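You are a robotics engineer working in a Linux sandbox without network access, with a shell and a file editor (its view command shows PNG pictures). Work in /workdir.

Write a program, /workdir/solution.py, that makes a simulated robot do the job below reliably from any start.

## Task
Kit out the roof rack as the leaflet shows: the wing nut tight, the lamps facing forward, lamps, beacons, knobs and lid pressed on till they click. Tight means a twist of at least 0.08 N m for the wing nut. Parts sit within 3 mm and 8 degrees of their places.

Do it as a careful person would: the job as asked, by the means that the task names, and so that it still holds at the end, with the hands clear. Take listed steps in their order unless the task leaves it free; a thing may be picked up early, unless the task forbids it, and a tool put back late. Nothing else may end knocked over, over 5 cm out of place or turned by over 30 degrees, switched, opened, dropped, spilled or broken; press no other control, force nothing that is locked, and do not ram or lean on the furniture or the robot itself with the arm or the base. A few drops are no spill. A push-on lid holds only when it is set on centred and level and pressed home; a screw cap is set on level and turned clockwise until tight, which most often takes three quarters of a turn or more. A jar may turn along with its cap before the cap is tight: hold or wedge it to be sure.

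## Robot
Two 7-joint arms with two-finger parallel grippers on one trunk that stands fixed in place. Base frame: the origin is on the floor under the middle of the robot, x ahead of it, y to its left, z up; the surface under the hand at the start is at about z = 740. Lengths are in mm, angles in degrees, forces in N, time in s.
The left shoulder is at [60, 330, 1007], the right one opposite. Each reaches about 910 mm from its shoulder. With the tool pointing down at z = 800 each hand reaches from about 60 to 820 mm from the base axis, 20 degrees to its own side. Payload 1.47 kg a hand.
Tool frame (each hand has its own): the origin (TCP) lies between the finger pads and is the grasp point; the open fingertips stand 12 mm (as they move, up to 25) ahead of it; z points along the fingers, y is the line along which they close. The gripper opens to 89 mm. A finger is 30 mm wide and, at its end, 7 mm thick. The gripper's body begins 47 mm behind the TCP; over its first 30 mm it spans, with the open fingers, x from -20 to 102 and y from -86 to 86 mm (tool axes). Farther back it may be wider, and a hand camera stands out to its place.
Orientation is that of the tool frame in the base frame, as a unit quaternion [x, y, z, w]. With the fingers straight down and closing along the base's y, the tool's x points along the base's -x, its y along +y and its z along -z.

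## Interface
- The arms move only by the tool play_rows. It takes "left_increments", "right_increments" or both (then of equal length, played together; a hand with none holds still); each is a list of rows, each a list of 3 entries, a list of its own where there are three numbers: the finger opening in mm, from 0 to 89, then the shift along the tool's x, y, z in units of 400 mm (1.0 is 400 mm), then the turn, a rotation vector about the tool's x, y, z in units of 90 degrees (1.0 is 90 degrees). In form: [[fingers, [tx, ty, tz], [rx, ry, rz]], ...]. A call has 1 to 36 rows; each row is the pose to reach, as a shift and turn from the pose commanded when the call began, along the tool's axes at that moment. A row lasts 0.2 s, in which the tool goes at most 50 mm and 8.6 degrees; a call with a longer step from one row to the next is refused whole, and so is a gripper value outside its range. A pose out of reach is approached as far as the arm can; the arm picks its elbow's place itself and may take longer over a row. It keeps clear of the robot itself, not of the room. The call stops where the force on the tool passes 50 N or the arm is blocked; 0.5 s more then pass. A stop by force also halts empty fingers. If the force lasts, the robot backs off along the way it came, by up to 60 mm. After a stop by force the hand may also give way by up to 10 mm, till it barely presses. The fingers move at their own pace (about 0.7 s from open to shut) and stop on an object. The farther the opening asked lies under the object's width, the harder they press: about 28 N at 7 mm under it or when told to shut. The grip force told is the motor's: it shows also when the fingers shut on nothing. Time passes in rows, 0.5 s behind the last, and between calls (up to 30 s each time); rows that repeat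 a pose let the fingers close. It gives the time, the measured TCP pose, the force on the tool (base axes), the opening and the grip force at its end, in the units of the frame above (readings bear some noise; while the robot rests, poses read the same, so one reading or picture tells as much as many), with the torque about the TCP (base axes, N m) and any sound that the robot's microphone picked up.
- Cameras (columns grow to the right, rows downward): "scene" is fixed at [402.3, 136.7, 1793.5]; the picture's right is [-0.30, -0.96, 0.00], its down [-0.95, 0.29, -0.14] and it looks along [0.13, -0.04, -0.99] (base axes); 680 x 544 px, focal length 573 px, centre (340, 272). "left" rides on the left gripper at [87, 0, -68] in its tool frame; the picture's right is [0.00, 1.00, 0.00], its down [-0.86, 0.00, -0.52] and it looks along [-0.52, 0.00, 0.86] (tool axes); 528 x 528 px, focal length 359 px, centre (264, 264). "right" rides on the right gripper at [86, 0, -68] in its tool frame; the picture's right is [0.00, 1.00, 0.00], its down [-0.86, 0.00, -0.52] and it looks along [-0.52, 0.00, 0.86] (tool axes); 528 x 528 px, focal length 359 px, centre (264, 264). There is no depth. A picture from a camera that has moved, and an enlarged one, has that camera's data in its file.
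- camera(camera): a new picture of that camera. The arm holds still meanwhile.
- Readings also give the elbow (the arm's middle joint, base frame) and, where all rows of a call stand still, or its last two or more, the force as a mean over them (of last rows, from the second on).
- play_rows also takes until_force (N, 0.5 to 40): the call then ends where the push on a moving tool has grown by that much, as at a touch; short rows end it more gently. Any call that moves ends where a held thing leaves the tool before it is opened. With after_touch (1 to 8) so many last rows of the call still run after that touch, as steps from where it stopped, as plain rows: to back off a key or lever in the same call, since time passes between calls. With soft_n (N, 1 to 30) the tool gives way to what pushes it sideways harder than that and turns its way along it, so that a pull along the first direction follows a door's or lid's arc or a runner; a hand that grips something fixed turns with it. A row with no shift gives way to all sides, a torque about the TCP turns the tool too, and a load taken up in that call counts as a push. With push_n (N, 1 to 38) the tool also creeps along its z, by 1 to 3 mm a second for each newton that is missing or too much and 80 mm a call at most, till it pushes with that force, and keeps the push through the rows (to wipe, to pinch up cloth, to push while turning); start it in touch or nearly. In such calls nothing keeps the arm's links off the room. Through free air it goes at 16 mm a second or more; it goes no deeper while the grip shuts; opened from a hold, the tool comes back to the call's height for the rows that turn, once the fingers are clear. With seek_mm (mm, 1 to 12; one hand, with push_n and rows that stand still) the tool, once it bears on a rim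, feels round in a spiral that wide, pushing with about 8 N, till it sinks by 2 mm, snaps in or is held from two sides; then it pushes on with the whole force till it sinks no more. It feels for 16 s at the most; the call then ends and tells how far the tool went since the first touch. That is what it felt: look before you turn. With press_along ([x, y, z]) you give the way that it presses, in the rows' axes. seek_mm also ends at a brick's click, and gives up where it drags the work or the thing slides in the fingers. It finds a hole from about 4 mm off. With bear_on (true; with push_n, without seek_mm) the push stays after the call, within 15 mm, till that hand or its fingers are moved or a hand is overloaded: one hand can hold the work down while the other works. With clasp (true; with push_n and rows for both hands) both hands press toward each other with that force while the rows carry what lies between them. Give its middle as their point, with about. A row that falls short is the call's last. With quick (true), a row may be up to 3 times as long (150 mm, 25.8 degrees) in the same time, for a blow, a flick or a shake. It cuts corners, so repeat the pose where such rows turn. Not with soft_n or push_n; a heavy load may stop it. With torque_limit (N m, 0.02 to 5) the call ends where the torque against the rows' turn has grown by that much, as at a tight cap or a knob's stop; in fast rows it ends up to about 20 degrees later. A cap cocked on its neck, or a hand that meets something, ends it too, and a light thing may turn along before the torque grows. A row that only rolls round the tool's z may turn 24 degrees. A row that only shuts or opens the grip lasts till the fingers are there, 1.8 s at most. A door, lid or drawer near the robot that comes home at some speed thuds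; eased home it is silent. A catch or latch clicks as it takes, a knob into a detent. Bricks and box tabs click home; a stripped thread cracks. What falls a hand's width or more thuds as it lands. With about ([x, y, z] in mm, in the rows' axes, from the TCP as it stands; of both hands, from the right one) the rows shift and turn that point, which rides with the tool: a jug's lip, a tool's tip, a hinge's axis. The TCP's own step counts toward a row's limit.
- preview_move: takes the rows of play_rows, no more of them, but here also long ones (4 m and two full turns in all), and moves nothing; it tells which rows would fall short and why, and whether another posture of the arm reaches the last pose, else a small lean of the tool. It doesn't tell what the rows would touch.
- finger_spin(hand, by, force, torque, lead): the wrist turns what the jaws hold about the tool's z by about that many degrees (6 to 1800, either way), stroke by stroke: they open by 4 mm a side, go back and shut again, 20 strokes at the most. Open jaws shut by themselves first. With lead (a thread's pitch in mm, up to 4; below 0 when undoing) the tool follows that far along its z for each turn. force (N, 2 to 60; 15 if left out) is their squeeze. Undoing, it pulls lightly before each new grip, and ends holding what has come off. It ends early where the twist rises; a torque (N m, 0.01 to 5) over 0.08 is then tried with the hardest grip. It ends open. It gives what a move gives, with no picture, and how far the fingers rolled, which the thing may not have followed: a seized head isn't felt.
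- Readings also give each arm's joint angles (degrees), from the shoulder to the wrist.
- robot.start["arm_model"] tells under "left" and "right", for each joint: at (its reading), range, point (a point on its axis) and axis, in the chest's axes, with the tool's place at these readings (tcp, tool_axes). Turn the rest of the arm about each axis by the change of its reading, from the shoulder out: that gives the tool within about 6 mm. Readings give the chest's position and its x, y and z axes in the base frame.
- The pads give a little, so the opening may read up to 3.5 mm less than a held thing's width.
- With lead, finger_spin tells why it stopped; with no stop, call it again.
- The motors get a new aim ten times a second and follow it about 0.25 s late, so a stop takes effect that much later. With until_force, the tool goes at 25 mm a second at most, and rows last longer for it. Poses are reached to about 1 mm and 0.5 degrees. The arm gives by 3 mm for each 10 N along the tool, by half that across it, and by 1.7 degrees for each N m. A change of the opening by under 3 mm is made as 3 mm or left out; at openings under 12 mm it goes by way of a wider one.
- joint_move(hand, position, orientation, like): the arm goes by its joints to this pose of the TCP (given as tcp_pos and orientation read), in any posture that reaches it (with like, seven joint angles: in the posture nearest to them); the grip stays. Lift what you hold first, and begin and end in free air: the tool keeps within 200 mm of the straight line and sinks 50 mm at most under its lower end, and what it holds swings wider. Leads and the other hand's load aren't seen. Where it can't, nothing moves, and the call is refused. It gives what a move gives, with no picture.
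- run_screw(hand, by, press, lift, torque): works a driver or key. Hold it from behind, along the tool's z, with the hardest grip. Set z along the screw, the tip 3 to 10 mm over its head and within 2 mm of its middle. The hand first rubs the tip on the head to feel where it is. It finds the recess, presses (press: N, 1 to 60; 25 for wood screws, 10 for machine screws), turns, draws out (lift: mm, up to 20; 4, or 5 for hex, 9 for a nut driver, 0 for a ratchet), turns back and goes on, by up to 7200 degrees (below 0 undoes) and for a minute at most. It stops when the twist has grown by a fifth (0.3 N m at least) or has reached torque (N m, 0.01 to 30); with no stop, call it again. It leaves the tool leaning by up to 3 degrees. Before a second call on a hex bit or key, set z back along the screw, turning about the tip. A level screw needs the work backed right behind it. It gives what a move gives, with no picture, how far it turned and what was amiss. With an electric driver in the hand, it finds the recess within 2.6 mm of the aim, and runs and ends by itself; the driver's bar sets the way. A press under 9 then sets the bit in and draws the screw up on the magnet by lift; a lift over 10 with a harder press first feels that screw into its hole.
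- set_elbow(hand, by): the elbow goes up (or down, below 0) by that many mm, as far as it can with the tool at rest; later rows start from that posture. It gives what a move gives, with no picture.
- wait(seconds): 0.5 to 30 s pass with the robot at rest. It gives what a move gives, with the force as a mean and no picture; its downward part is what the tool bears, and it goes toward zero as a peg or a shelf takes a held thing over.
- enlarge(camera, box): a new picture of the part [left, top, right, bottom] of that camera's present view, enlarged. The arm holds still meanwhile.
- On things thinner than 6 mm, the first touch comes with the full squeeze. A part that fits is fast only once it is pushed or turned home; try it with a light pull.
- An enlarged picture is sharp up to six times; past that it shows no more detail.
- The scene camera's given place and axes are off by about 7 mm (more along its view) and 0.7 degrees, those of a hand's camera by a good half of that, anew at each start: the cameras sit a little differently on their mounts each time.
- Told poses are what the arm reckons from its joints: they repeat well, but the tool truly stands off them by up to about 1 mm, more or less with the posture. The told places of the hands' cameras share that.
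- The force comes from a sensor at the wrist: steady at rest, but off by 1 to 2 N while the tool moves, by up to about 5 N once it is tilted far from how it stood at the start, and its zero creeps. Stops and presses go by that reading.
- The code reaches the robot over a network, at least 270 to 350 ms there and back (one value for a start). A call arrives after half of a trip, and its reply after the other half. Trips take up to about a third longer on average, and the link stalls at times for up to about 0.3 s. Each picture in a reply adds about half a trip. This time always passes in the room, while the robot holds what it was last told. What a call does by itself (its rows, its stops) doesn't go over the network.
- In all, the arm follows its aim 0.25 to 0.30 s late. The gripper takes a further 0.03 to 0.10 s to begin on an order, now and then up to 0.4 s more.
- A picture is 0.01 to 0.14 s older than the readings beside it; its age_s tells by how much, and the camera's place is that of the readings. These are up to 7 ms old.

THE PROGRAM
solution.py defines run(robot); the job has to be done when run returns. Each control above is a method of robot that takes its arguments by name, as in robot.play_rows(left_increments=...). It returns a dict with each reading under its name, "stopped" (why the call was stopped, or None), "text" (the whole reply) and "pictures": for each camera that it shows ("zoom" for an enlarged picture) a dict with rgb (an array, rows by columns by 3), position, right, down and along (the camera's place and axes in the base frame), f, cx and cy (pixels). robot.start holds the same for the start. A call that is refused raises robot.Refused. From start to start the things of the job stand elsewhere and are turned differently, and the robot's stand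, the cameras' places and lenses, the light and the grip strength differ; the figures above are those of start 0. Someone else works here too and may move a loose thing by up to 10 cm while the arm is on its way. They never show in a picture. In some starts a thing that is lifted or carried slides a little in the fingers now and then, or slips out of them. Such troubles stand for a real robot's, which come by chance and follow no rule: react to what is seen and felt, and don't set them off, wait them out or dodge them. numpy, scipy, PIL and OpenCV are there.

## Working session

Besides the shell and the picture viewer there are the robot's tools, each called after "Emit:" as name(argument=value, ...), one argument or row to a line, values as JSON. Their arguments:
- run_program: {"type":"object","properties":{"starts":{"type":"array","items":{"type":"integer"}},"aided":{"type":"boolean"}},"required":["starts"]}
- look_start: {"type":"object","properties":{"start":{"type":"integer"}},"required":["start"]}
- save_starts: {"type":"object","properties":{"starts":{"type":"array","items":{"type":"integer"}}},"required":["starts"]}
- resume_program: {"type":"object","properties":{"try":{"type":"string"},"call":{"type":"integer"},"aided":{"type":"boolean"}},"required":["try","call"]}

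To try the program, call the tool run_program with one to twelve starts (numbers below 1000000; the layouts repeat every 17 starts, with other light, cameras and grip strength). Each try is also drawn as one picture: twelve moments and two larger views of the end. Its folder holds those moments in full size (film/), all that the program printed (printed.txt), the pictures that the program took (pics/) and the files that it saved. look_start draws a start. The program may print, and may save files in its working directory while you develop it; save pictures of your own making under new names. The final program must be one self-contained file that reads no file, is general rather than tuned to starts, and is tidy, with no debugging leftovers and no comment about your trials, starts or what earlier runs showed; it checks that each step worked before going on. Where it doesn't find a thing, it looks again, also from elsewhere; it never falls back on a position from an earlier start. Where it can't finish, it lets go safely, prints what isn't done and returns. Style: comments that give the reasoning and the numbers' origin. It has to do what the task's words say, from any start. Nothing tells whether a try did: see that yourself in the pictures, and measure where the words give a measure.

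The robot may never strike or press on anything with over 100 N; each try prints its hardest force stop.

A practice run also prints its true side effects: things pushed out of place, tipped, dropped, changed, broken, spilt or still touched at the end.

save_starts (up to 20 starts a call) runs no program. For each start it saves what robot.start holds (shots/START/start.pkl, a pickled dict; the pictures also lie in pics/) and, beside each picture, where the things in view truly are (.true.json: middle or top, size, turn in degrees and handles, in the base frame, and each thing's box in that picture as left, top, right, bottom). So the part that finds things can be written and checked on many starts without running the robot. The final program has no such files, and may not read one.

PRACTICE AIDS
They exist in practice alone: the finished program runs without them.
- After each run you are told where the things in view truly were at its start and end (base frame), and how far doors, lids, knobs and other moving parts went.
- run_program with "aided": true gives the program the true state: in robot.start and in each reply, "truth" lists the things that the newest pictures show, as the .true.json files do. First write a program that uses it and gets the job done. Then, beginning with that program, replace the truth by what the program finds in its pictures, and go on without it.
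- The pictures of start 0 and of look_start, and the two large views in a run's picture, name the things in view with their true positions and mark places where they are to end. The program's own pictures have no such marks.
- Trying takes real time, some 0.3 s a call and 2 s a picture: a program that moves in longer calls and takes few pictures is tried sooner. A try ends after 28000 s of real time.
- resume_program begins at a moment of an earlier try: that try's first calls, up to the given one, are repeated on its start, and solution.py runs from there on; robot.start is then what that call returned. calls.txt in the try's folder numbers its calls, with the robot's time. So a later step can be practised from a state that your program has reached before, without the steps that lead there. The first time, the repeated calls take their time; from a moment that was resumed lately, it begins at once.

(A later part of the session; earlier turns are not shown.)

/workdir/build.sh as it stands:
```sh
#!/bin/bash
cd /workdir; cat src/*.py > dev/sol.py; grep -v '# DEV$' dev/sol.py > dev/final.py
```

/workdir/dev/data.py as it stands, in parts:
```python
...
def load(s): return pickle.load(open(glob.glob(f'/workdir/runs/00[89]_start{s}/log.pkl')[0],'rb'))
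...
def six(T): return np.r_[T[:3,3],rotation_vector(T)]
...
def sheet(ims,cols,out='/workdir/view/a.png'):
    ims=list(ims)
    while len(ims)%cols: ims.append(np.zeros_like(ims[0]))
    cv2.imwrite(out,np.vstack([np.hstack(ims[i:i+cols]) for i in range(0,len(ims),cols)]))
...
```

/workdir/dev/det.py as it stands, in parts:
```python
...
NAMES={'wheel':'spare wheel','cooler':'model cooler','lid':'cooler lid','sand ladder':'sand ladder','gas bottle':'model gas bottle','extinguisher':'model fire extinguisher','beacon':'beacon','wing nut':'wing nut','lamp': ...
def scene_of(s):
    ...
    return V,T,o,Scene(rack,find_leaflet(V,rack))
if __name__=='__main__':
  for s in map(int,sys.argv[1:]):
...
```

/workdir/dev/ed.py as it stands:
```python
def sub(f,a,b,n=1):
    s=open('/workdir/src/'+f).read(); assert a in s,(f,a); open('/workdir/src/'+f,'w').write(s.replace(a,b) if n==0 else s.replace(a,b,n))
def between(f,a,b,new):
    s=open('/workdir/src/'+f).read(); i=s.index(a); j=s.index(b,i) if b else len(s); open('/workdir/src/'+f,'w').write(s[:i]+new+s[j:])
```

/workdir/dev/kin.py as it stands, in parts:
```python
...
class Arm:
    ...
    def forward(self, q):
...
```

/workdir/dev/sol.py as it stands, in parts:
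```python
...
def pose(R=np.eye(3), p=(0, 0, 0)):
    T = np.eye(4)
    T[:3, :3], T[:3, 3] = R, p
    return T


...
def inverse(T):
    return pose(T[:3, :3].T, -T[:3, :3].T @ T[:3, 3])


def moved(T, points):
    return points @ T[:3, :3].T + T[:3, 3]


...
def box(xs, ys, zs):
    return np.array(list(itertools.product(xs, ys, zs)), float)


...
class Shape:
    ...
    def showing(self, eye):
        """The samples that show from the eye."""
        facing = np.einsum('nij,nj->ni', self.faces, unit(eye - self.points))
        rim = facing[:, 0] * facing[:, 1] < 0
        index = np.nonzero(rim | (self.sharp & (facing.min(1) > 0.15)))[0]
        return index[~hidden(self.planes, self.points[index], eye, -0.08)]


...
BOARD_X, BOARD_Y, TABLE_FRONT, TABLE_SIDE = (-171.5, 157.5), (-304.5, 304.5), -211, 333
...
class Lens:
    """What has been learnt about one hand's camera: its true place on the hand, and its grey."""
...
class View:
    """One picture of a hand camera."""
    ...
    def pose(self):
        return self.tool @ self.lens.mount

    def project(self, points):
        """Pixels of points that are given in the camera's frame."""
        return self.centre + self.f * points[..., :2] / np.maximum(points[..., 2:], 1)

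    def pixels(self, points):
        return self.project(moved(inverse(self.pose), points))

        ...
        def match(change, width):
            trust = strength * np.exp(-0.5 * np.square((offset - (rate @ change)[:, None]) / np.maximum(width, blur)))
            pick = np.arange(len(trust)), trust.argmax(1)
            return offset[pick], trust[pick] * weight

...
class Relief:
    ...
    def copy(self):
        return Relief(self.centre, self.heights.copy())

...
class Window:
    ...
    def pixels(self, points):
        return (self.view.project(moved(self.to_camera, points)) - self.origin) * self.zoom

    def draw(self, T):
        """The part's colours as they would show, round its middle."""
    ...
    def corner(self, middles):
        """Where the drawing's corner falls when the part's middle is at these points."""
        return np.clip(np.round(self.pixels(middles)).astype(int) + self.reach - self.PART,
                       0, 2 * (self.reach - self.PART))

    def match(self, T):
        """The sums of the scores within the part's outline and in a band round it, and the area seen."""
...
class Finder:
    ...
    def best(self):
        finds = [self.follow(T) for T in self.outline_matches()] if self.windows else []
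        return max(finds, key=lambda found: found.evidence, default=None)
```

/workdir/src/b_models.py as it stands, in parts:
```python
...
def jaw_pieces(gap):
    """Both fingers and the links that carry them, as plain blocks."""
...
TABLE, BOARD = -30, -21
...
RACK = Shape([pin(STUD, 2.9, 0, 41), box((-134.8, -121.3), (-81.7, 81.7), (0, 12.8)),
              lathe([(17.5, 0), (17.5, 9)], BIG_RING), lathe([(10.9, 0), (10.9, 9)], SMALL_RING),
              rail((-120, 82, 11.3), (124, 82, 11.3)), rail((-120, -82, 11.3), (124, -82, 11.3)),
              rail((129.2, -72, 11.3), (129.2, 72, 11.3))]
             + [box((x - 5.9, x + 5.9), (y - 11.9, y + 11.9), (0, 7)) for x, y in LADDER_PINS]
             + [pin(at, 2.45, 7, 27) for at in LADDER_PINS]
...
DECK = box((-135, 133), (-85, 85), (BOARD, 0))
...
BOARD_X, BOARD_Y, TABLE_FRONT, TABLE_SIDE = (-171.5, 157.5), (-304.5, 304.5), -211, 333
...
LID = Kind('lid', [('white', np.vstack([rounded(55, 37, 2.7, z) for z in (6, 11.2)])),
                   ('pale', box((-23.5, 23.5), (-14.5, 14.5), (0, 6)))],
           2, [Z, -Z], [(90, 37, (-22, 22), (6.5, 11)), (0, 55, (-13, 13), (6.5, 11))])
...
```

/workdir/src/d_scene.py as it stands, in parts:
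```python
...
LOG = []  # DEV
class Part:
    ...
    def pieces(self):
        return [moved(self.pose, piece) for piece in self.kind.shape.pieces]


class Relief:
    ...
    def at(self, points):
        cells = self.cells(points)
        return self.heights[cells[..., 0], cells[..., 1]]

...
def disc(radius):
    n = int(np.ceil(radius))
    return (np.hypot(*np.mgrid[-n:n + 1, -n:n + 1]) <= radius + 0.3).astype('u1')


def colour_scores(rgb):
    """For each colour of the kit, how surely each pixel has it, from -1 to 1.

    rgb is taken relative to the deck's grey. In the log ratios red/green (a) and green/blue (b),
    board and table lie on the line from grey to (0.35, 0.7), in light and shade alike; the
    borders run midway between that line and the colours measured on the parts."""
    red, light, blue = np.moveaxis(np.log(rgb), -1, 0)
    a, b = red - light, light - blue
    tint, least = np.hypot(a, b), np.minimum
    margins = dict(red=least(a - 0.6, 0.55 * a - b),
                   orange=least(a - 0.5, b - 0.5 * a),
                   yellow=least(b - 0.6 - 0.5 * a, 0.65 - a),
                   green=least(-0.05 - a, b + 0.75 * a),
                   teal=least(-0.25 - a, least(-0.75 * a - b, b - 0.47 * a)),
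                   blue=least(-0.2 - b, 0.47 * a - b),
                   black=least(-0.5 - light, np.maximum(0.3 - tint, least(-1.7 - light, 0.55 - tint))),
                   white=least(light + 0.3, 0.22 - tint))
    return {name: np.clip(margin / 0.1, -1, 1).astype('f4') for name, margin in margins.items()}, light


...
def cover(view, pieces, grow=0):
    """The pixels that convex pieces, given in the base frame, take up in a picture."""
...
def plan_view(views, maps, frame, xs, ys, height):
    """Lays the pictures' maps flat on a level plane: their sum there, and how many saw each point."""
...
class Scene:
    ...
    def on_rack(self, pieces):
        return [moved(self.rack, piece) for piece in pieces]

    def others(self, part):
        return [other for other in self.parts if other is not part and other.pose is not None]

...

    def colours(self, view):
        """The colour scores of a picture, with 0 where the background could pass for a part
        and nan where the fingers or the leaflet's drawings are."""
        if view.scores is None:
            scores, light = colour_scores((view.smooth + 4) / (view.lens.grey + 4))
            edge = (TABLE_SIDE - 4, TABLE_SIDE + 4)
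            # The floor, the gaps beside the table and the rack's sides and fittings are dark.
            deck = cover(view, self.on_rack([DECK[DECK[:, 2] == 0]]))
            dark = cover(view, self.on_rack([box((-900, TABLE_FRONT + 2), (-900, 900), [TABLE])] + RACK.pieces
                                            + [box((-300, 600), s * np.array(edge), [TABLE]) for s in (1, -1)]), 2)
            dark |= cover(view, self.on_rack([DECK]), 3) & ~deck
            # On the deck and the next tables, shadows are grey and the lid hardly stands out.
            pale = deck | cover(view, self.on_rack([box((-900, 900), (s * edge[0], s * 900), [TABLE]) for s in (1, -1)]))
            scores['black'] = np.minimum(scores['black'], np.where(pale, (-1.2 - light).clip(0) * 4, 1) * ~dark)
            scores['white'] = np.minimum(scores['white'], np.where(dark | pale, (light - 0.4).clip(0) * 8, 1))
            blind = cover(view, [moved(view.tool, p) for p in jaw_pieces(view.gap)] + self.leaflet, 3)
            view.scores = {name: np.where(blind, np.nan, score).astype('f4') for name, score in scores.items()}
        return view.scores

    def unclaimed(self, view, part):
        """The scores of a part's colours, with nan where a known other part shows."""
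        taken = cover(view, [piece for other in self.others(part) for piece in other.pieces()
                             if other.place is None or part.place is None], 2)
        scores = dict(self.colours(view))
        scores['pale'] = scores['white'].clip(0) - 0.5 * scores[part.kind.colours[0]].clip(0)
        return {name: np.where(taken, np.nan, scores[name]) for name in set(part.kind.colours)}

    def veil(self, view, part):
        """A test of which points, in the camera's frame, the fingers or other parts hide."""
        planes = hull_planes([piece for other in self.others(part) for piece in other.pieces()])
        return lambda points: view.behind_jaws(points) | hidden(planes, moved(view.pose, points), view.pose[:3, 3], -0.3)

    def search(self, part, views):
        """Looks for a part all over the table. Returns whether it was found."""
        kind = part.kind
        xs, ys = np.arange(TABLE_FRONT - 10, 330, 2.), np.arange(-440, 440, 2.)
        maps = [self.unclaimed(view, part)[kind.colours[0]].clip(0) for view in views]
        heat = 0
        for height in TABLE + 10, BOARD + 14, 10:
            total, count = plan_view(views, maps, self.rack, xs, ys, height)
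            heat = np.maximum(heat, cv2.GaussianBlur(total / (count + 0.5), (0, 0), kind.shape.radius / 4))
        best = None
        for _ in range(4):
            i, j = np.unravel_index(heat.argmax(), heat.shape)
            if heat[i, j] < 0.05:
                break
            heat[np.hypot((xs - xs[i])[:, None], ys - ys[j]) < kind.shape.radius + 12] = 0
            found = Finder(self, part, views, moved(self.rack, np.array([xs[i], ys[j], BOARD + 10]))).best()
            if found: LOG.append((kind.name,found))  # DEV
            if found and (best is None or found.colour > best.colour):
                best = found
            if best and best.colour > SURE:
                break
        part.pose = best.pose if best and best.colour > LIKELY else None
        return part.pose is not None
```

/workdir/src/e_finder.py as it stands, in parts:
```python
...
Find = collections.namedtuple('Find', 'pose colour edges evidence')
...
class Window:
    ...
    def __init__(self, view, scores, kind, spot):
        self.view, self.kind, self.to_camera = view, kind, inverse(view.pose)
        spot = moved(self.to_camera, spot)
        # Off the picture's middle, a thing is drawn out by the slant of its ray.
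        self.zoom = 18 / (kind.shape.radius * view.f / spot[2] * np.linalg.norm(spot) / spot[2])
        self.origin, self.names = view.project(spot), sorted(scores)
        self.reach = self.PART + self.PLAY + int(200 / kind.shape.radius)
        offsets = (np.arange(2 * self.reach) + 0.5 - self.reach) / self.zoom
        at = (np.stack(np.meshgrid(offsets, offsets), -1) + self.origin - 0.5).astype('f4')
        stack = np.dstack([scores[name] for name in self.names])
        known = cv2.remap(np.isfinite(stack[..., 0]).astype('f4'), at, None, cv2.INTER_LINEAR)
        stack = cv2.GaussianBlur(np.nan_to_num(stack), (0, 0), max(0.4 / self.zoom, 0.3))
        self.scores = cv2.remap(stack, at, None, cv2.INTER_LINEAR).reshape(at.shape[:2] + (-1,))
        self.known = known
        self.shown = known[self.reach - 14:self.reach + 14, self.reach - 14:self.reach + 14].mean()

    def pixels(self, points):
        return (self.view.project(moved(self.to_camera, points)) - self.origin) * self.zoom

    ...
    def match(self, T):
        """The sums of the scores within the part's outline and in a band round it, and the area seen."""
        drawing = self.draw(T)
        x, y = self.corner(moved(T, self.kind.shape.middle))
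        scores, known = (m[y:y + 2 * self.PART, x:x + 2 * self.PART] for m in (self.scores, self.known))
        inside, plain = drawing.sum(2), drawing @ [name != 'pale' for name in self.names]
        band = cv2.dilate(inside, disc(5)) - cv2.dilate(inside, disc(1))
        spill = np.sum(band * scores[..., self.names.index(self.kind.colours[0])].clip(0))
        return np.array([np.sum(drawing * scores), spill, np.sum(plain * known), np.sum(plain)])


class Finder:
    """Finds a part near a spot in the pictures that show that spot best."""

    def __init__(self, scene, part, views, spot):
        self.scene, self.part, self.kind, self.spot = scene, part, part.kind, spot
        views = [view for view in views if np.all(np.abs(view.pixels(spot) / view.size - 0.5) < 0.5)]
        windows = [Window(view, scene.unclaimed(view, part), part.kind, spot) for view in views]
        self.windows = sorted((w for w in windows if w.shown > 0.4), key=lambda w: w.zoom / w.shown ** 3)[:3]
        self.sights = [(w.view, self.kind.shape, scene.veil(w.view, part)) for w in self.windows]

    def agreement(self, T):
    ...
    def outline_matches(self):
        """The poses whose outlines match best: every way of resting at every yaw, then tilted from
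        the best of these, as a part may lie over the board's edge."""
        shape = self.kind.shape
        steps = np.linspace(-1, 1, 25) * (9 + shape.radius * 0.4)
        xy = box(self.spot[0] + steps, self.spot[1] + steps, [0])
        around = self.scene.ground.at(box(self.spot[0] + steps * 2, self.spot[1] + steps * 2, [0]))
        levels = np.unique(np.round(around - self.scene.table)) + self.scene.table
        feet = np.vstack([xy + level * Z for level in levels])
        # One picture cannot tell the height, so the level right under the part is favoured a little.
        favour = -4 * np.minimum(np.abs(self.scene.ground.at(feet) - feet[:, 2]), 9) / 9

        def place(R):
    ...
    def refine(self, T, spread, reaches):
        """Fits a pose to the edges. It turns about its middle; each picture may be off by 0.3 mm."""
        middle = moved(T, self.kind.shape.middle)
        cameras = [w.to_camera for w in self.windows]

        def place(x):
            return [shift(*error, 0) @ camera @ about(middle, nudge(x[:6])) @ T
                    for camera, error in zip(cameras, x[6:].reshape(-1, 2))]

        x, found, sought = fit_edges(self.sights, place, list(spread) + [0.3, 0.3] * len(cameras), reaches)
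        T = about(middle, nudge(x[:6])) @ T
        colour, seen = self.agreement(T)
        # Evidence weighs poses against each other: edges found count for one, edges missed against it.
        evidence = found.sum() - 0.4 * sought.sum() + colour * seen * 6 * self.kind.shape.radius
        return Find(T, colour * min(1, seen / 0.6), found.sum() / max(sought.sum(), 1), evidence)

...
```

View /workdir/view/a.png

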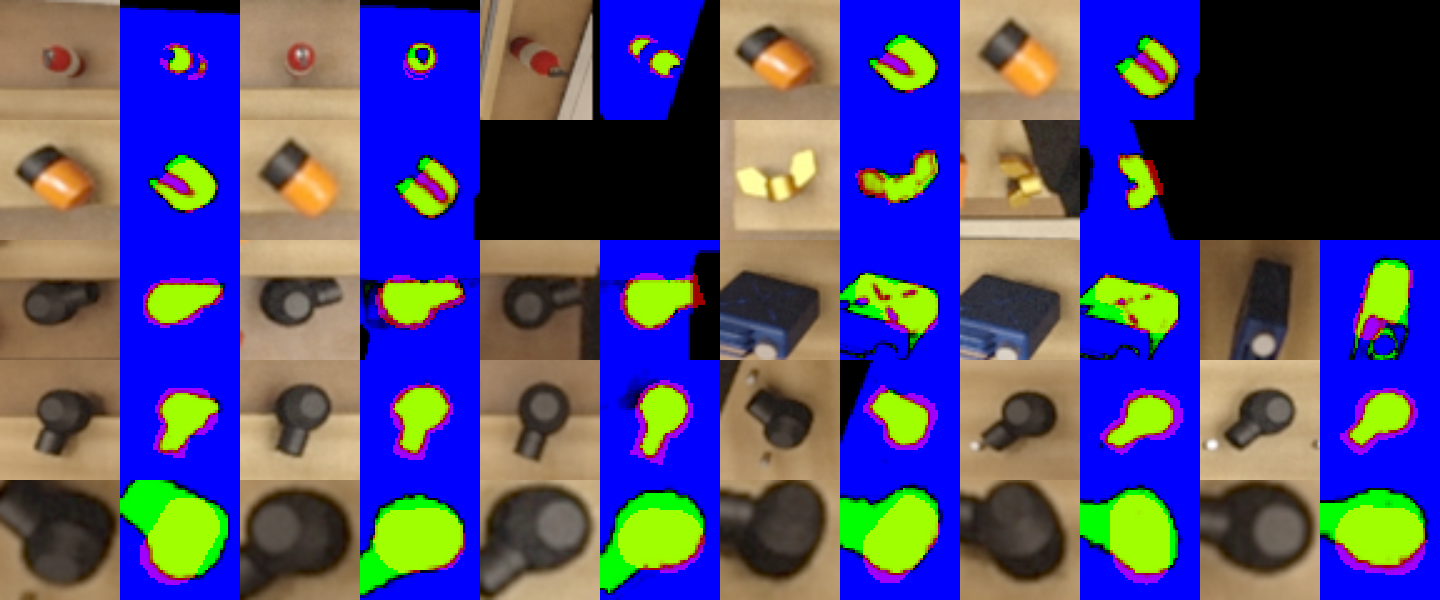

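```bash
cd /workdir/dev; export OMP_NUM_THREADS=1 OPENBLAS_NUM_THREADS=1; cat > t2.py <<'E'
from ed import *
sub('e_finder.py','''        self.scores = cv2.remap(stack, at, None, cv2.INTER_LINEAR).reshape(at.shape[:2] + (-1,))
''','''        # Closing the maps covers glints, slots and treads.
        stack = cv2.morphologyEx(cv2.remap(stack, at, None, cv2.INTER_LINEAR), cv2.MORPH_CLOSE, disc(2))
        self.scores = stack.reshape(at.shape[:2] + (-1,))
''')
between('e_finder.py','''        inside, plain = drawing.sum(2)''','''

class Finder''','''        band = cv2.dilate(drawing.sum(2), disc(5)) - cv2.dilate(drawing.sum(2), disc(1))
        spill = np.sum(band * scores[..., self.names.index(self.kind.colours[0])].clip(0))
        # Along an outline the colours are mixed, so only the core of each patch counts.
        core = cv2.erode(drawing, disc(1.2)).reshape(drawing.shape) * [name != 'pale' for name in self.names]
        return np.array([np.sum(core * scores), spill, np.sum(core.sum(2) * known), np.sum(core)])
''')
sub('d_scene.py','''            blind = cover(view''','''            # A coloured face in deep shade looks black, which speaks neither for nor against its colour.
            for name in scores:
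                scores[name] = np.maximum(scores[name], np.minimum(shade, 0))
            blind = cover(view''')
sub('d_scene.py','''            edge = (TABLE_SIDE''','''            shade = np.minimum(scores['black'], (-1.2 - light) * 4)
            edge = (TABLE_SIDE''')
sub('e_finder.py','''        return Find(T, colour * min(1, seen / 0.6), found.sum() / max(sought.sum(), 1), evidence)''','''        edges = found.sum() / max(sought.sum(), 1)
        return Find(T, colour * min(1, seen / 0.6) * min(1, edges / 0.6), edges, evidence)''')
E
python3 t2.py; ../build.sh; (python3 det.py 102 103 104 105 > /tmp/d1.txt &  python3 det.py 106 107 108 109 > /tmp/d2.txt; wait); cat /tmp/d1.txt /tmp/d2.txt
```

```text
102 rack [-4.  2.  0.  0.  0.  0.] leaflet [210.16  -2.35 -30.4 ]
   27 s beacon d2.1 tilt 90/93 q0.49,0.49 | beacon d1.5 tilt 90/93 q0.49,0.18,0.08 | lamp d1.9 tilt 90/90 q0.46,0.25,0.14 | knob MISSING 0.25
103 rack [-8.  3.  0.  0.  0.  0.] leaflet [186.   15.5 -30.4]
   20 s knob d1.2 tilt 0/0 q0.50,0.05,0.11
104 rack [-5.  0.  0.  0.  0.  0.] leaflet [207.    0.5 -30.4]
   17 s extinguisher MISSING 0.23 | wing nut d1.6 tilt 91/90 q0.56,0.31 | knob d2.1 tilt 1/0 q0.50,0.43 | knob d3.2 tilt 0/0 q0.43,0.15
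105 rack [-5. -3.  0.  0.  0.  0.] leaflet [207.  -32.5 -30.4]
   18 s extinguisher MISSING  | beacon d1.4 tilt 90/93 q0.39,0.41 | beacon d1.1 tilt 90/93 q0.39 | knob d1.9 tilt 0/0 q0.42,0.02,0.01
106 rack [0. 0. 0. 0. 0. 0.] leaflet [219.   -11.55 -30.4 ]
   21 s lamp MISSING 0.01 | knob d1.8 tilt 90/0 q0.38,0.37,0.02 | knob d2.6 tilt 0/0 q0.37,0.02
107 rack [-4. -2.  0.  0.  0.  0.] leaflet [216.    9.5 -30.4]
   17 s knob d1.5 tilt 90/0 q0.63 | knob d0.5 tilt 17/0 q0.53,-0.02
108 rack [-8. -1.  0.  0.  0.  0.] leaflet [195.    39.34 -30.4 ]
   28 s red can d4.0 tilt 20/0 q0.70 | lamp d12.6 tilt 67/90 q0.51,0.05,0.54 | knob d1.4 tilt 0/0 q0.48,0.28,0.07,0.02 | knob MISSING 0.28,0.07,0.02,0.25
109 rack [-5. -2.  0.  0.  0.  0.] leaflet [210.    0.5 -30.4]
   18 s lamp d4.8 tilt 94/90 q0.21,0.34,0.06
```

```bash
cd /workdir/dev; export OMP_NUM_THREADS=1 OPENBLAS_NUM_THREADS=1; cat > win.py <<'E'
from det import *
def winrow(F,f,n=3):
    row=[]; p=F.part
    for w in F.windows[:n]:
        x,y=w.corner(moved(f.pose,p.kind.shape.middle)); k=w.names.index(p.kind.colours[0])
        S=w.scores[y:y+48,x:x+48,k]; D=w.draw(f.pose)[...,k]
        im=np.dstack([(-S).clip(0)*255,S.clip(0)*255,D*160]).astype('u1')
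        off=(np.arange(120)+.5-60)/2.5/w.zoom; c=w.view.pixels(moved(f.pose,p.kind.shape.middle))
        ph=cv2.remap(w.view.rgb[...,::-1].copy(),(np.stack(np.meshgrid(off,off),-1)+c-.5).astype('f4'),None,cv2.INTER_CUBIC)
        ph=(255*(ph/255)**.6).astype('u1')
        C=inverse(w.view.pose)@f.pose; sh=p.kind.shape
        for u,v in (w.view.project(moved(C,sh.points[sh.showing(inverse(C)[:3,3])]))[::2]-c)*w.zoom*2.5+59.5:
            if 0<=u<119 and 0<=v<119: ph[int(v+.5),int(u+.5)]=(0,255,0)
        row+=[ph,cv2.resize(im,None,fx=2.5,fy=2.5,interpolation=0)]
    while len(row)<2*n: row.append(row[0]*0)
    return row
if __name__=='__main__':
  ims=[]
  for a in sys.argv[1:]:
    s,name=a.split(':'); V,T,o,sc=scene_of(int(s))
    p=[p for p in sc.parts if name in p.kind.name][0]
    for t in T:
        if t['name']==NAMES.get(p.kind.name):
            F=Finder(sc,p,V,np.array(t['centre'])); f=F.best()
            if f is None: print(a,t['centre'],'none'); continue
            print(a,t['centre'],t['tilt'],round(f.colour,2),round(f.edges,2),[w.match(f.pose).round().tolist() for w in F.windows]); ims+=winrow(F,f)
  sheet(ims,12)
E
python3 win.py 102:knob 104:ext 105:ext 105:beacon 106:knob 106:lamp 108:knob 109:lamp
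```

```text
102:knob [415.0, 66.0, 746.0] 180 0.52 0.76 [[310.0, 0.0, 551.0, 610.0], [368.0, 0.0, 628.0, 628.0], [259.0, 0.0, 633.0, 633.0]]
102:knob [499.0, 231.0, 755.0] 0 0.26 0.81 [[185.0, 0.0, 641.0, 641.0], [129.0, 0.0, 569.0, 569.0]]
104:ext [474.0, -144.0, 772.0] 0 0.77 0.76 [[37.0, 0.0, 52.0, 52.0], [42.0, 0.0, 50.0, 50.0], [38.0, 0.0, 49.0, 49.0]]
105:ext [478.0, -264.0, 772.0] none
105:beacon [583.0, 167.0, 757.0] 93 0.41 0.73 [[152.0, 0.0, 418.0, 418.0], [194.0, 0.0, 458.0, 458.0], [198.0, 0.0, 462.0, 462.0]]
105:beacon [447.0, 291.0, 748.0] 93 0.22 0.62 [[164.0, 20.0, 392.0, 392.0], [225.0, 39.0, 415.0, 479.0], [92.0, 155.0, 380.0, 381.0]]
106:knob [525.0, 293.0, 746.0] 0 0.36 0.82 [[257.0, 0.0, 632.0, 632.0], [243.0, 1.0, 589.0, 589.0], [105.0, 0.0, 455.0, 616.0]]
106:knob [744.0, 90.0, 755.0] 0 0.36 0.44 [[314.0, 2.0, 451.0, 451.0], [219.0, 0.0, 652.0, 652.0], [286.0, 0.0, 539.0, 539.0]]
106:lamp [622.0, -364.0, 748.0] 80 0.19 0.46 [[41.0, 0.0, 171.0, 171.0], [42.0, 0.0, 170.0, 210.0]]
108:knob [642.0, 46.0, 755.0] 0 0.47 0.73 [[214.0, 0.0, 547.0, 547.0], [284.0, 0.0, 577.0, 577.0], [307.0, 0.0, 603.0, 603.0]]
108:knob [686.0, 78.0, 755.0] 0 0.32 0.64 [[278.0, 0.0, 579.0, 579.0], [-6.0, 4.0, 591.0, 591.0], [314.0, 0.0, 635.0, 635.0]]
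109:lamp [576.0, -457.0, 748.0] 90 0.31 0.7 [[192.0, 0.0, 437.0, 437.0], [31.0, 0.0, 273.0, 359.0]]
```

View /workdir/view/a.png

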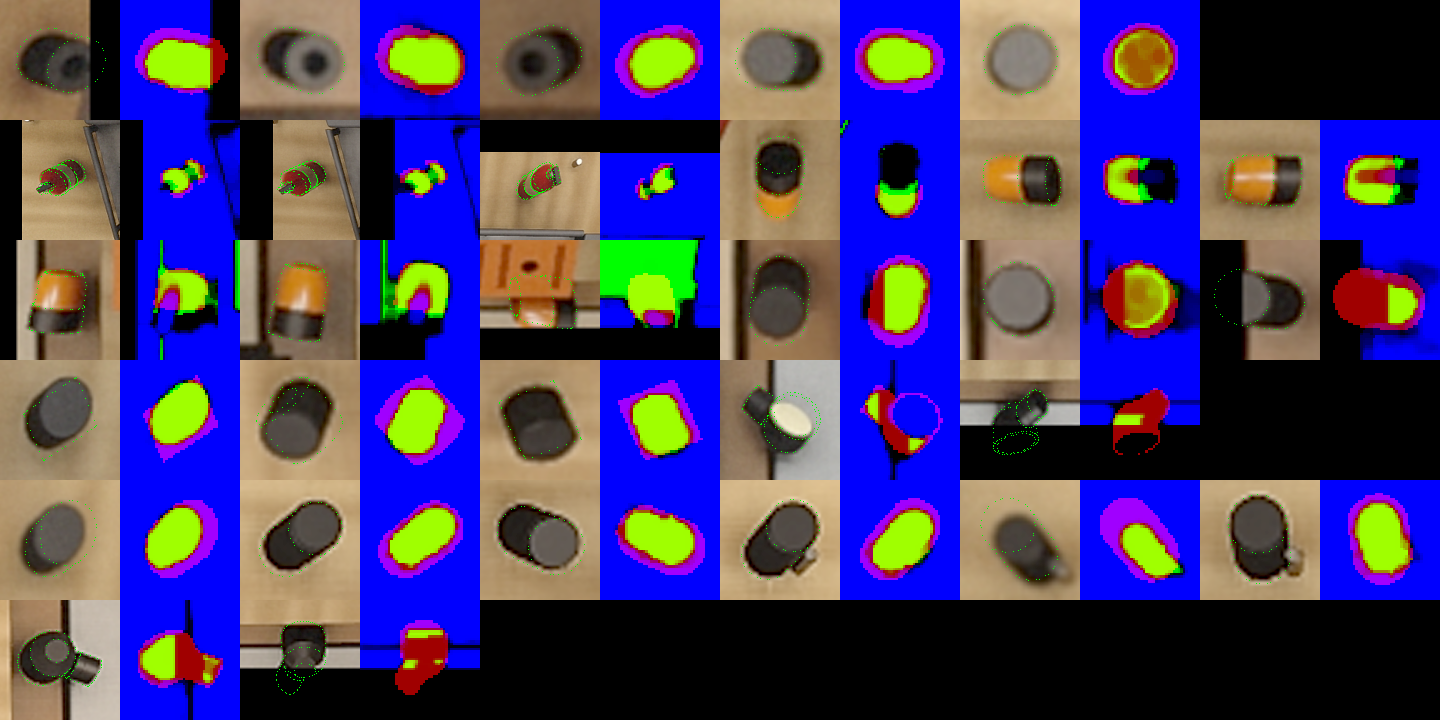

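```bash
cd /workdir/dev; export OMP_NUM_THREADS=1 OPENBLAS_NUM_THREADS=1; cat > t2.py <<'E'
from ed import *
sub('d_scene.py',"black=least(-0.5 - light,","black=least(-0.35 - light,")
between('d_scene.py','''    def colours(self, view):''','''    def veil(''','''    def colours(self, view):
        """The colour scores of a picture, with nan where the background could pass for the colour."""
        if view.scores is None:
            scores, light = colour_scores((view.smooth + 4) / (view.lens.grey + 4))
            # Pixels to the millimetre, on the table in the middle of the picture.
            scale = view.f * max(-view.pose[2, 2], 0.5) / (view.pose[2, 3] - self.table)
            # A coloured face in deep shade looks black, which speaks neither for nor against its colour.
            shade = np.minimum(scores['black'], (-1.2 - light) * 4).clip(-1, 0)
            scores = {name: np.maximum(score, shade) for name, score in scores.items()}
            # On the deck and the next tables all is grey: black is what is much darker than its
            # surroundings, and white what is brighter than the deck.
            deck = cover(view, self.on_rack([DECK[DECK[:, 2] == 0]]))
            pale = deck | cover(view, self.on_rack([box((-900, 900), (s * TABLE_SIDE, s * 900), [TABLE]) for s in (1, -1)]))
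            around = cv2.morphologyEx(light, cv2.MORPH_CLOSE, np.ones((int(17 * scale) * 2 + 1,) * 2))
            black = np.minimum(scores['black'], np.where(pale, np.maximum(around - 0.55, -1.2) - light, 1) * 6).clip(-1, 1)
            # The dark gaps between the tables are narrower than any part.
            gaps = cover(view, self.on_rack([box((-300, 600), (s * (TABLE_SIDE - 6), s * (TABLE_SIDE + 6)), [TABLE])
                                             for s in (1, -1)]), 2)
            black = np.where(gaps, cv2.morphologyEx(black, cv2.MORPH_OPEN, disc(min(3.5 * scale, 20))), black)
            # The floor and the rack's sides and fittings are dark. Blur eats a pixel of each black patch.
            dark = cover(view, self.on_rack([box((-900, TABLE_FRONT + 2), (-900, 900), [TABLE])] + RACK.pieces), 3)
            dark |= cover(view, self.on_rack([DECK]), 4) & ~deck
            scores['black'] = np.where(dark, np.nan, cv2.dilate(black.astype('f4'), disc(1.2)))
            scores['white'] = np.minimum(scores['white'], np.where(dark | pale, (light - 0.4).clip(0) * 8, 1))
            blind = cover(view, [moved(view.tool, p) for p in jaw_pieces(view.gap)] + self.leaflet, 4)
            view.scores = {name: np.where(blind, np.nan, score).astype('f4') for name, score in scores.items()}
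        return view.scores

    def unclaimed(self, view, part):
        """The scores of a part's colours, with nan where a known other part shows."""
        taken = cover(view, [piece for other in self.others(part) for piece in other.pieces()
                             if other.place is None or part.place is None], 4)
        scores = dict(self.colours(view))
        scores['pale'] = scores['white'].clip(0) - 0.5 * scores[part.kind.colours[0]].clip(0)
        return {name: np.where(taken, np.nan, scores[name]) for name in set(part.kind.colours)}

''')
between('d_scene.py','''        heat = 0
''','''            if found: LOG''','''        heights = [h for h in (TABLE + 8, BOARD + 8, BOARD + 20, 12, 26) if h < kind.height + 5]
        plans = [plan_view(views, maps, self.rack, xs, ys, height) for height in heights]
        heat = np.array([cv2.GaussianBlur(total / (count + 0.5), (0, 0), min(kind.shape.radius, kind.holds[0][1]) / 4)
                         for total, count in plans])
        best = None
        for _ in range(4):
            k, i, j = np.unravel_index(heat.argmax(), heat.shape)
            if heat[k, i, j] < 0.05:
                break
            heat[:, np.hypot((xs - xs[i])[:, None], ys - ys[j]) < kind.shape.radius + 12] = 0
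            found = Finder(self, part, views, moved(self.rack, np.array([xs[i], ys[j], heights[k]]))).best()
''')
between('e_finder.py','''        known = cv2.remap(''','''    def pixels(''','''        known = cv2.remap(np.isfinite(stack).astype('f4'), at, None, cv2.INTER_LINEAR)
        stack = cv2.GaussianBlur(np.nan_to_num(stack), (0, 0), max(0.4 / self.zoom, 0.3))
        # Closing the maps covers glints, slots and treads.
        stack = cv2.morphologyEx(cv2.remap(stack, at, None, cv2.INTER_LINEAR), cv2.MORPH_CLOSE, disc(2))
        self.scores, self.known = (m.reshape(at.shape[:2] + (-1,)) for m in (stack, known))
        self.shown = self.known[self.reach - 14:self.reach + 14, self.reach - 14:self.reach + 14].max(2).mean()

''')
sub('e_finder.py','np.sum(core.sum(2) * known)','np.sum(core * known)')
sub('e_finder.py','(9 + shape.radius * 0.4)','(12 + shape.radius * 0.4)')
sub('e_finder.py','np.linspace(-1, 1, 25)','np.linspace(-1, 1, 31)')
sub('b_models.py',"('pale', box((-23.5, 23.5), (-14.5, 14.5), (0, 6)))","('white', box((-23.5, 23.5), (-14.5, 14.5), (0, 6)))")
E
python3 t2.py; ../build.sh; (python3 det.py 102 103 104 105 106 107 108 109 110 > /tmp/d1.txt &  python3 det.py 111 112 113 114 115 116 117 118 > /tmp/d2.txt; wait); cat /tmp/d1.txt /tmp/d2.txt | grep -v rack
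```

```text
   17 s 
   17 s 
   18 s lid d7.1 tilt 18/18 q0.95 | wing nut d2.8 tilt 90/90 q0.51,0.28 | lamp d5.6 tilt 90/90 q0.87
   17 s lid d2.9 tilt 156/22 q0.95 | blue can d10.8 tilt 111/18 q0.87 | beacon d1.0 tilt 90/93 q0.50,0.31,-0.01
   19 s 
   19 s knob d2.4 tilt 27/0 q0.88
   18 s red can d3.1 tilt 25/0 q0.76
   16 s 
   18 s extinguisher MISSING 0.00
   17 s 
   16 s cooler d5.1 tilt 3/10 q0.93
   19 s blue can d22.6 tilt 100/0 q0.81 | lamp d1.1 tilt 43/128 q0.51,0.31,0.42 | knob d1.1 tilt 33/0 q0.82
   17 s red can d3.7 tilt 0/90 q0.87 | extinguisher MISSING  | wing nut d0.6 tilt 90/90 q0.53,0.23,0.15
   17 s 
   18 s wing nut d2.5 tilt 140/116 q0.47,0.19
   17 s green can MISSING -0.01 | extinguisher d1.1 tilt 0/0 q0.40
   17 s knob d1.0 tilt 156/0 q0.88
```

```bash
cd /workdir; ls runs/002_start0/pics runs/003_start0/pics runs/006_start0/pics runs/010_start0/pics| head -120
```

```text
runs/002_start0/pics:
000_left.json
000_left.png
000_right.json
000_right.png
000_scene.json
000_scene.png
001_zoom.json
001_zoom.png
002_zoom.json
002_zoom.png
003_zoom.json
003_zoom.png

runs/003_start0/pics:
000_left.json
000_left.png
000_right.json
000_right.png
000_scene.json
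000_scene.png
002_left.json
002_left.png
003_zoom.json
003_zoom.png
004_zoom.json
004_zoom.png
005_zoom.json
005_zoom.png
007_zoom.json
007_zoom.png
008_zoom.json
008_zoom.png
009_zoom.json
009_zoom.png

runs/006_start0/pics:
000_left.json
000_left.png
000_right.json
000_right.png
000_scene.json
000_scene.png
006_right.json
006_right.png
007_zoom.json
007_zoom.png
009_zoom.json
009_zoom.png
010_left.json
010_left.png
013_zoom.json
013_zoom.png
014_left.json
014_left.png
016_zoom.json
016_zoom.png
017_left.json
017_left.png
020_zoom.json
020_zoom.png
021_left.json
021_left.png
023_right.json
023_right.png
024_zoom.json
024_zoom.png
027_zoom.json
027_zoom.png
029_zoom.json
029_zoom.png
032_zoom.json
032_zoom.png
034_zoom.json
034_zoom.png
036_zoom.json
036_zoom.png
039_zoom.json
039_zoom.png
041_zoom.json
041_zoom.png
044_right.json
044_right.png
045_zoom.json
045_zoom.png

runs/010_start0/pics:
000_left.json
000_left.png
000_right.json
000_right.png
000_scene.json
000_scene.png
004_left.json
004_left.png
006_left.json
006_left.png
008_left.json
008_left.png
011_left.json
011_left.png
013_left.json
013_left.png
015_left.json
015_left.png
018_left.json
018_left.png
020_left.json
020_left.png
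022_left.json
022_left.png
025_left.json
025_left.png
027_left.json
027_left.png
029_left.json
029_left.png
032_left.json
032_left.png
034_left.json
```

```bash
cd /workdir; python3 - <<'E'
import cv2,numpy as np
ims=[cv2.imread(f'runs/003_start0/pics/{n}_zoom.png') for n in('003','004','005','007','008','009')]
cv2.imwrite('view/a.png',np.vstack([np.hstack(ims[:3]),np.hstack(ims[3:])]))
E
```

```text
(no output)
```

View /workdir/view/a.png

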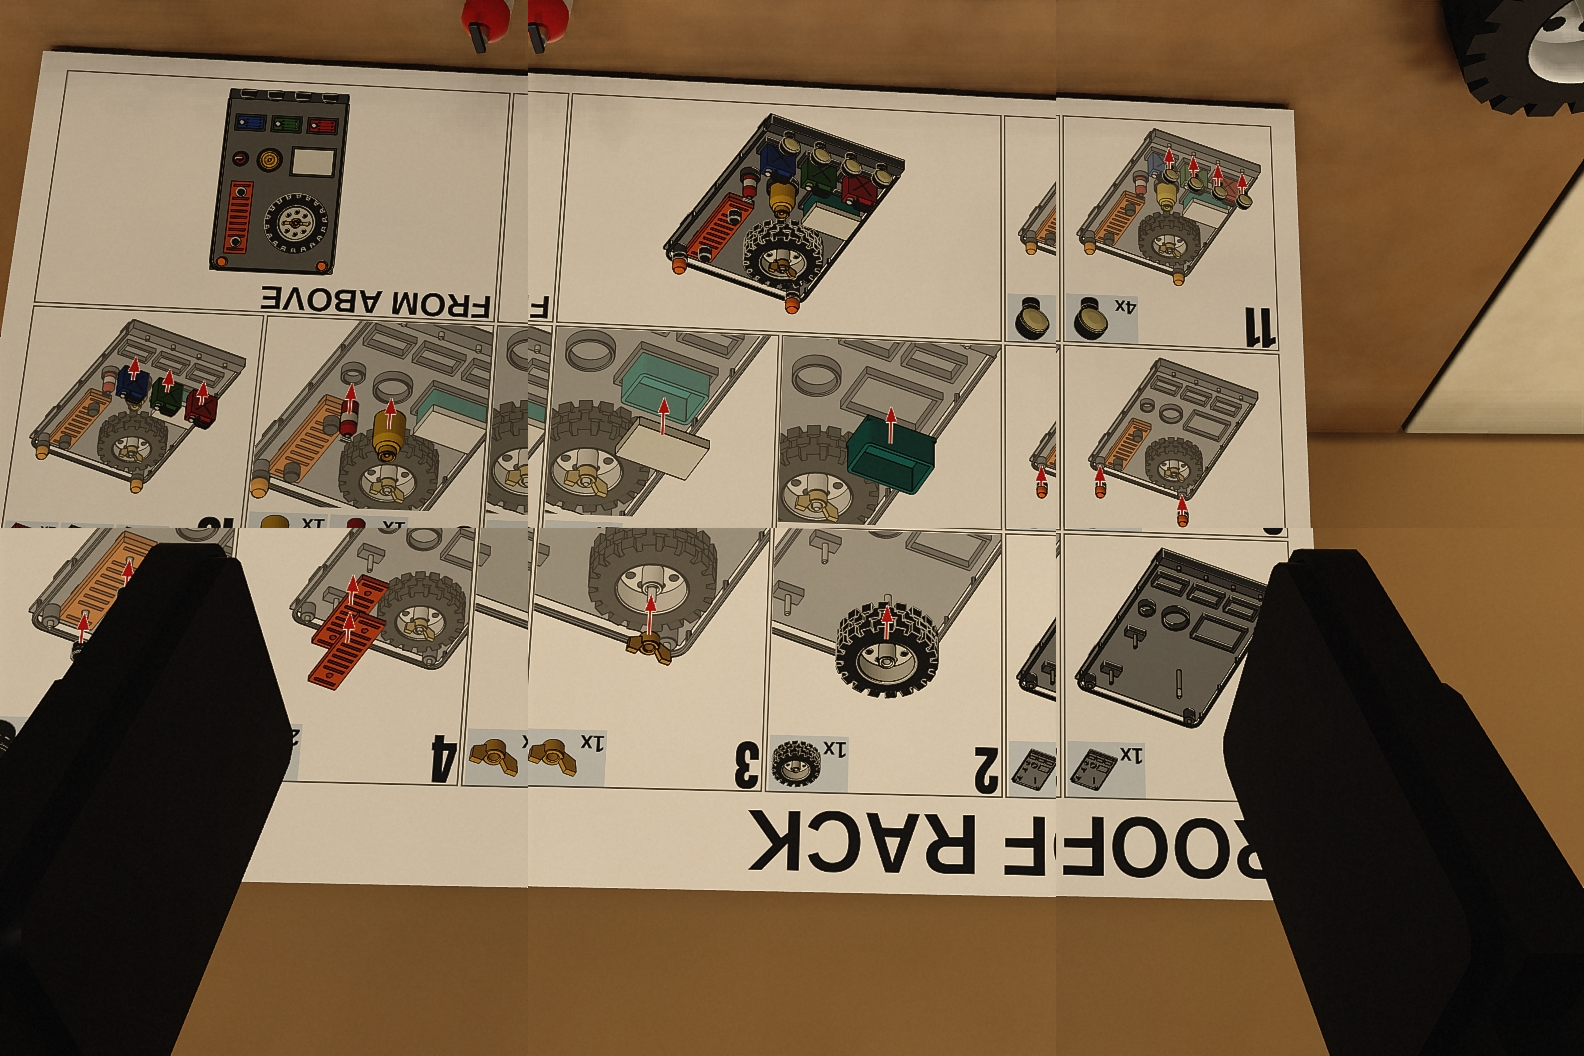

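```bash
cd /workdir; python3 - <<'E'
import cv2,numpy as np
a=cv2.imread('runs/003_start0/pics/003_zoom.png'); b=cv2.imread('runs/003_start0/pics/004_zoom.png')
f=lambda im:cv2.resize((255*(im[::-1,::-1]/255)**.7).astype('u1'),(600,600),interpolation=cv2.INTER_CUBIC)
cv2.imwrite('view/a.png',np.hstack([f(a[105:205,215:315]),f(a[380:480,315:415])]))
E
```

```text
(no output)
```

View /workdir/view/a.png

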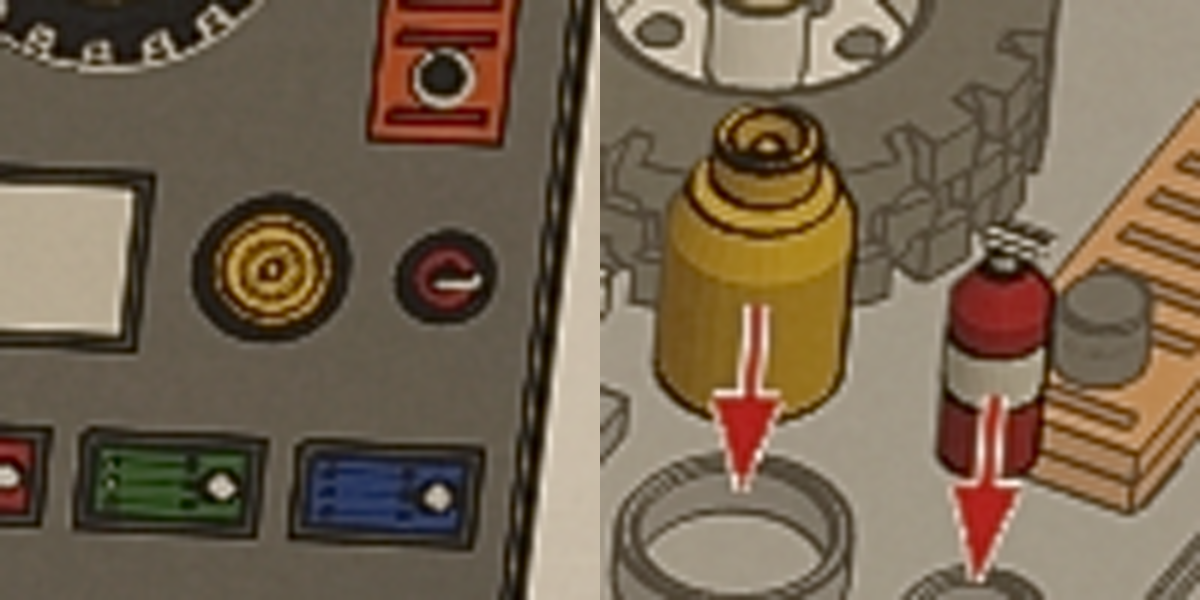

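```bash
cd /workdir/dev; export OMP_NUM_THREADS=1 OPENBLAS_NUM_THREADS=1; cat > t.py <<'E'
from data import *
import kin
S=pickle.load(open('/workdir/shots/0/start.pkl','rb'))
for h in('left','right'):
    m=S['arm_model'][h]
    for k in m: print(h,k,np.round(m[k],2).tolist())
a=kin.Arm(S['arm_model']['left'],np.array(S['chest position']))
for j4 in range(0,180,15):
    q=a.at.copy(); q[3]=np.radians(j4); T,P,A=a.forward(q[None]); print(j4,np.linalg.norm(P[0,5]-P[0,1]).round(),end='; ')
print()
for s in range(17):
    S=pickle.load(open(f'/workdir/shots/{s}/start.pkl','rb'))
    o=[]
    for h in('left','right'):
        v=View(S['pictures'][h],Lens(),89); T=pose(Rotation.from_quat(S[h+'_orientation']).as_matrix(),S[h+'_tcp_pos'])
        o.append((np.round(T[:3,3]).tolist(),np.abs(six(inverse(T)@v.tool)).max().round(2),round(v.f)))
    print(s,S['chest position'],o)
print([k for k in S]); print(S['text'][-600:])
E
python3 t.py
```

```text
left at [39.75, -14.36, -14.01, 118.54, -3.62, 75.32, -152.92]
left range [[-175.0, 175.0], [-116.0, 118.0], [-175.0, 175.0], [-3.0, 181.0], [-175.0, 175.0], [-95.0, 178.0], [-175.0, 175.0]]
left point [[60.0, 330.0, 0.0], [60.0, 330.0, 0.0], [4.1, 376.5, 283.8], [50.2, 354.7, 296.5], [364.9, 199.4, 285.3], [364.9, 199.4, 285.3], [432.8, 164.8, 188.4]]
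left axis [[0.0, 0.0, -1.0], [0.64, 0.77, 0.0], [0.19, -0.16, -0.97], [0.44, 0.9, -0.06], [-0.86, 0.44, 0.25], [0.46, 0.89, 0.0], [-0.0, 0.0, 1.0]]Traceback (most recent call last):
  File "/workdir/dev/t.py", line 6, in <module>
    for k in m: print(h,k,np.round(m[k],2).tolist())
                          ~~~~~~~~^^^^^^^^
    return _wrapfunc(a, 'round', decimals=decimals, out=out)
    return _wrapit(obj, method, *args, **kwds)
    result = getattr(arr, method)(*args, **kwds)
numpy._core._exceptions._UFuncOutputCastingError: Cannot cast ufunc 'multiply' output from dtype('float64') to dtype('bool') with casting rule 'same_kind'
```

```bash
cd /workdir/dev; export OMP_NUM_THREADS=1 OPENBLAS_NUM_THREADS=1; sed -i 's/print(h,k,np.round(m\[k\],2).tolist())/print(h,k,m[k] if k not in ("point","axis","range") else "")/' t.py; python3 t.py
```

```text
left at [39.75, -14.36, -14.01, 118.54, -3.62, 75.32, -152.92]
left range 
left point 
left axis 
left slides [False, False, False, False, False, False, False]
left tcp [433.2, 164.8, 38.6]
left tool_axes [[-1.0, -0.0002, -0.0024], [-0.0002, 1.0, 0.0], [0.0024, 0.0, -1.0]]
right at [60.91, -22.35, -22.03, 118.37, -8.27, 82.56, -138.56]
right range 
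right point 
right axis 
right slides [False, False, False, False, False, False, False]
right tcp [371.2, -124.1, 74.5]
right tool_axes [[-1.0, -0.0006, -0.0001], [-0.0006, 1.0, 0.0001], [0.0001, 0.0001, -1.0]]
0 636.0; 15 647.0; 30 648.0; 45 637.0; 60 615.0; 75 583.0; 90 542.0; 105 491.0; 120 431.0; 135 365.0; 150 293.0; 165 217.0; 
0 [0.0, 0.0, 1007.1] [([433.0, 165.0, 1046.0], np.float64(0.55), 359), ([371.0, -124.0, 1082.0], np.float64(0.61), 359)]
1 [-0.3, 0.0, 1006.9] [([384.0, 78.0, 1106.0], np.float64(0.74), 359), ([387.0, -254.0, 1078.0], np.float64(0.56), 359)]
2 [0.0, 0.0, 1007.0] [([436.0, 154.0, 1055.0], np.float64(0.83), 359), ([440.0, -143.0, 1044.0], np.float64(0.47), 359)]
3 [0.1, -0.1, 1007.2] [([376.0, 110.0, 1068.0], np.float64(0.42), 359), ([428.0, -176.0, 1054.0], np.float64(0.9), 359)]
4 [0.0, -0.0, 1007.0] [([512.0, 94.0, 1001.0], np.float64(0.56), 359), ([384.0, -258.0, 1084.0], np.float64(0.46), 359)]
5 [0.0, 0.0, 1007.0] [([425.0, 183.0, 1070.0], np.float64(0.72), 359), ([425.0, -183.0, 1083.0], np.float64(0.67), 359)]
6 [-0.1, 0.1, 1007.1] [([378.0, 104.0, 1074.0], np.float64(0.9), 359), ([412.0, -212.0, 1083.0], np.float64(0.65), 359)]
7 [0.2, 0.1, 1006.9] [([378.0, 104.0, 1064.0], np.float64(0.66), 359), ([421.0, -193.0, 1029.0], np.float64(0.56), 359)]
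8 [-0.1, -0.1, 1006.7] [([384.0, 75.0, 1073.0], np.float64(1.02), 359), ([369.0, -280.0, 1075.0], np.float64(0.78), 359)]
9 [-0.1, -0.1, 1007.0] [([437.0, 154.0, 1050.0], np.float64(0.68), 359), ([414.0, -209.0, 1042.0], np.float64(0.79), 359)]
10 [0.0, 0.1, 1007.2] [([378.0, 104.0, 1069.0], np.float64(0.87), 359), ([392.0, -247.0, 1044.0], np.float64(0.84), 359)]
11 [0.1, -0.0, 1006.9] [([420.0, 192.0, 1017.0], np.float64(0.73), 359), ([362.0, -149.0, 1082.0], np.float64(0.55), 359)]
12 [-0.0, -0.2, 1006.7] [([404.0, 227.0, 1088.0], np.float64(0.6), 359), ([455.0, -223.0, 1005.0], np.float64(0.42), 359)]
13 [-0.0, -0.1, 1006.9] [([451.0, 102.0, 1030.0], np.float64(0.78), 359), ([396.0, -240.0, 1110.0], np.float64(0.56), 359)]
14 [0.1, 0.0, 1007.0] [([443.0, 134.0, 1000.0], np.float64(0.93), 359), ([560.0, -287.0, 1000.0], np.float64(0.49), 359)]
15 [0.1, -0.0, 1007.0] [([429.0, 173.0, 1060.0], np.float64(0.85), 359), ([432.0, -165.0, 1073.0], np.float64(0.72), 359)]
16 [0.0, -0.0, 1007.0] [([421.0, 191.0, 1045.0], np.float64(0.51), 359), ([364.0, -144.0, 1084.0], np.float64(0.77), 359)]
['stopped', 'text', 't', 'left_tcp_pos', 'left_orientation', 'left_contact_force', 'left_wrist_torque', 'left_finger_gap', 'left_gripper_force', 'left_joint angles', 'left_elbow', 'right_tcp_pos', 'right_orientation', 'right_contact_force', 'right_wrist_torque', 'right_finger_gap', 'right_gripper_force', 'right_joint angles', 'right_elbow', 'chest position', 'chest axes', 'pictures', 'arm_model']
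0, 0.0]
left_wrist_torque: [0.0, 0.0, 0.0]
left_finger_gap: 88.8
left_gripper_force: 0.0
left_joint angles: [38.8, -18.6, -15.2, 122.2, -5.0, 75.9, -154.4]
left_elbow: [33.1, 369.2, 1301.0]
right_tcp_pos: [364.5, -144.1, 1083.6]
right_orientation: [0.0, 1.0, 0.0, 0.0]
right_contact_force: [0.0, 0.0, 0.0]
right_wrist_torque: [0.0, 0.0, 0.0]
right_finger_gap: 88.8
right_gripper_force: 0.0
right_joint angles: [59.5, -25.8, -21.8, 120.6, -9.4, 83.6, -139.2]
right_elbow: [33.9, -412.1, 1291.9]
chest position: [0.0, -0.0, 1007.0]
chest axes: [[1.0, 0.0004, 0.0], [-0.0004, 1.0, 0.0], [0.0, 0.0, 1.0]]
```

```bash
cd /workdir/dev; export OMP_NUM_THREADS=1 OPENBLAS_NUM_THREADS=1; cat > t.py <<'E'
from data import *
A=[]
for s in range(102,119):
  for h in('left','right'):
    D=[]
    for l in load(s):
        if l['h']!=h: continue
        S=l['read']; v=View(l['pic'],Lens(),89); T=pose(Rotation.from_quat(S[h+'_orientation']).as_matrix(),S[h+'_tcp_pos'])
        D.append(six(inverse(T)@v.tool))
    A.append(D)
A=np.array(A); print(A.mean((0,1)),A.std((0,1)),A.mean(1).std(0))
E
python3 t.py
```

```text
[ 0.15 -0.08  0.04  0.    0.02 -0.03] [0.61 0.55 0.55 0.08 0.1  0.09] [0.34 0.24 0.47 0.03 0.04 0.05]
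```

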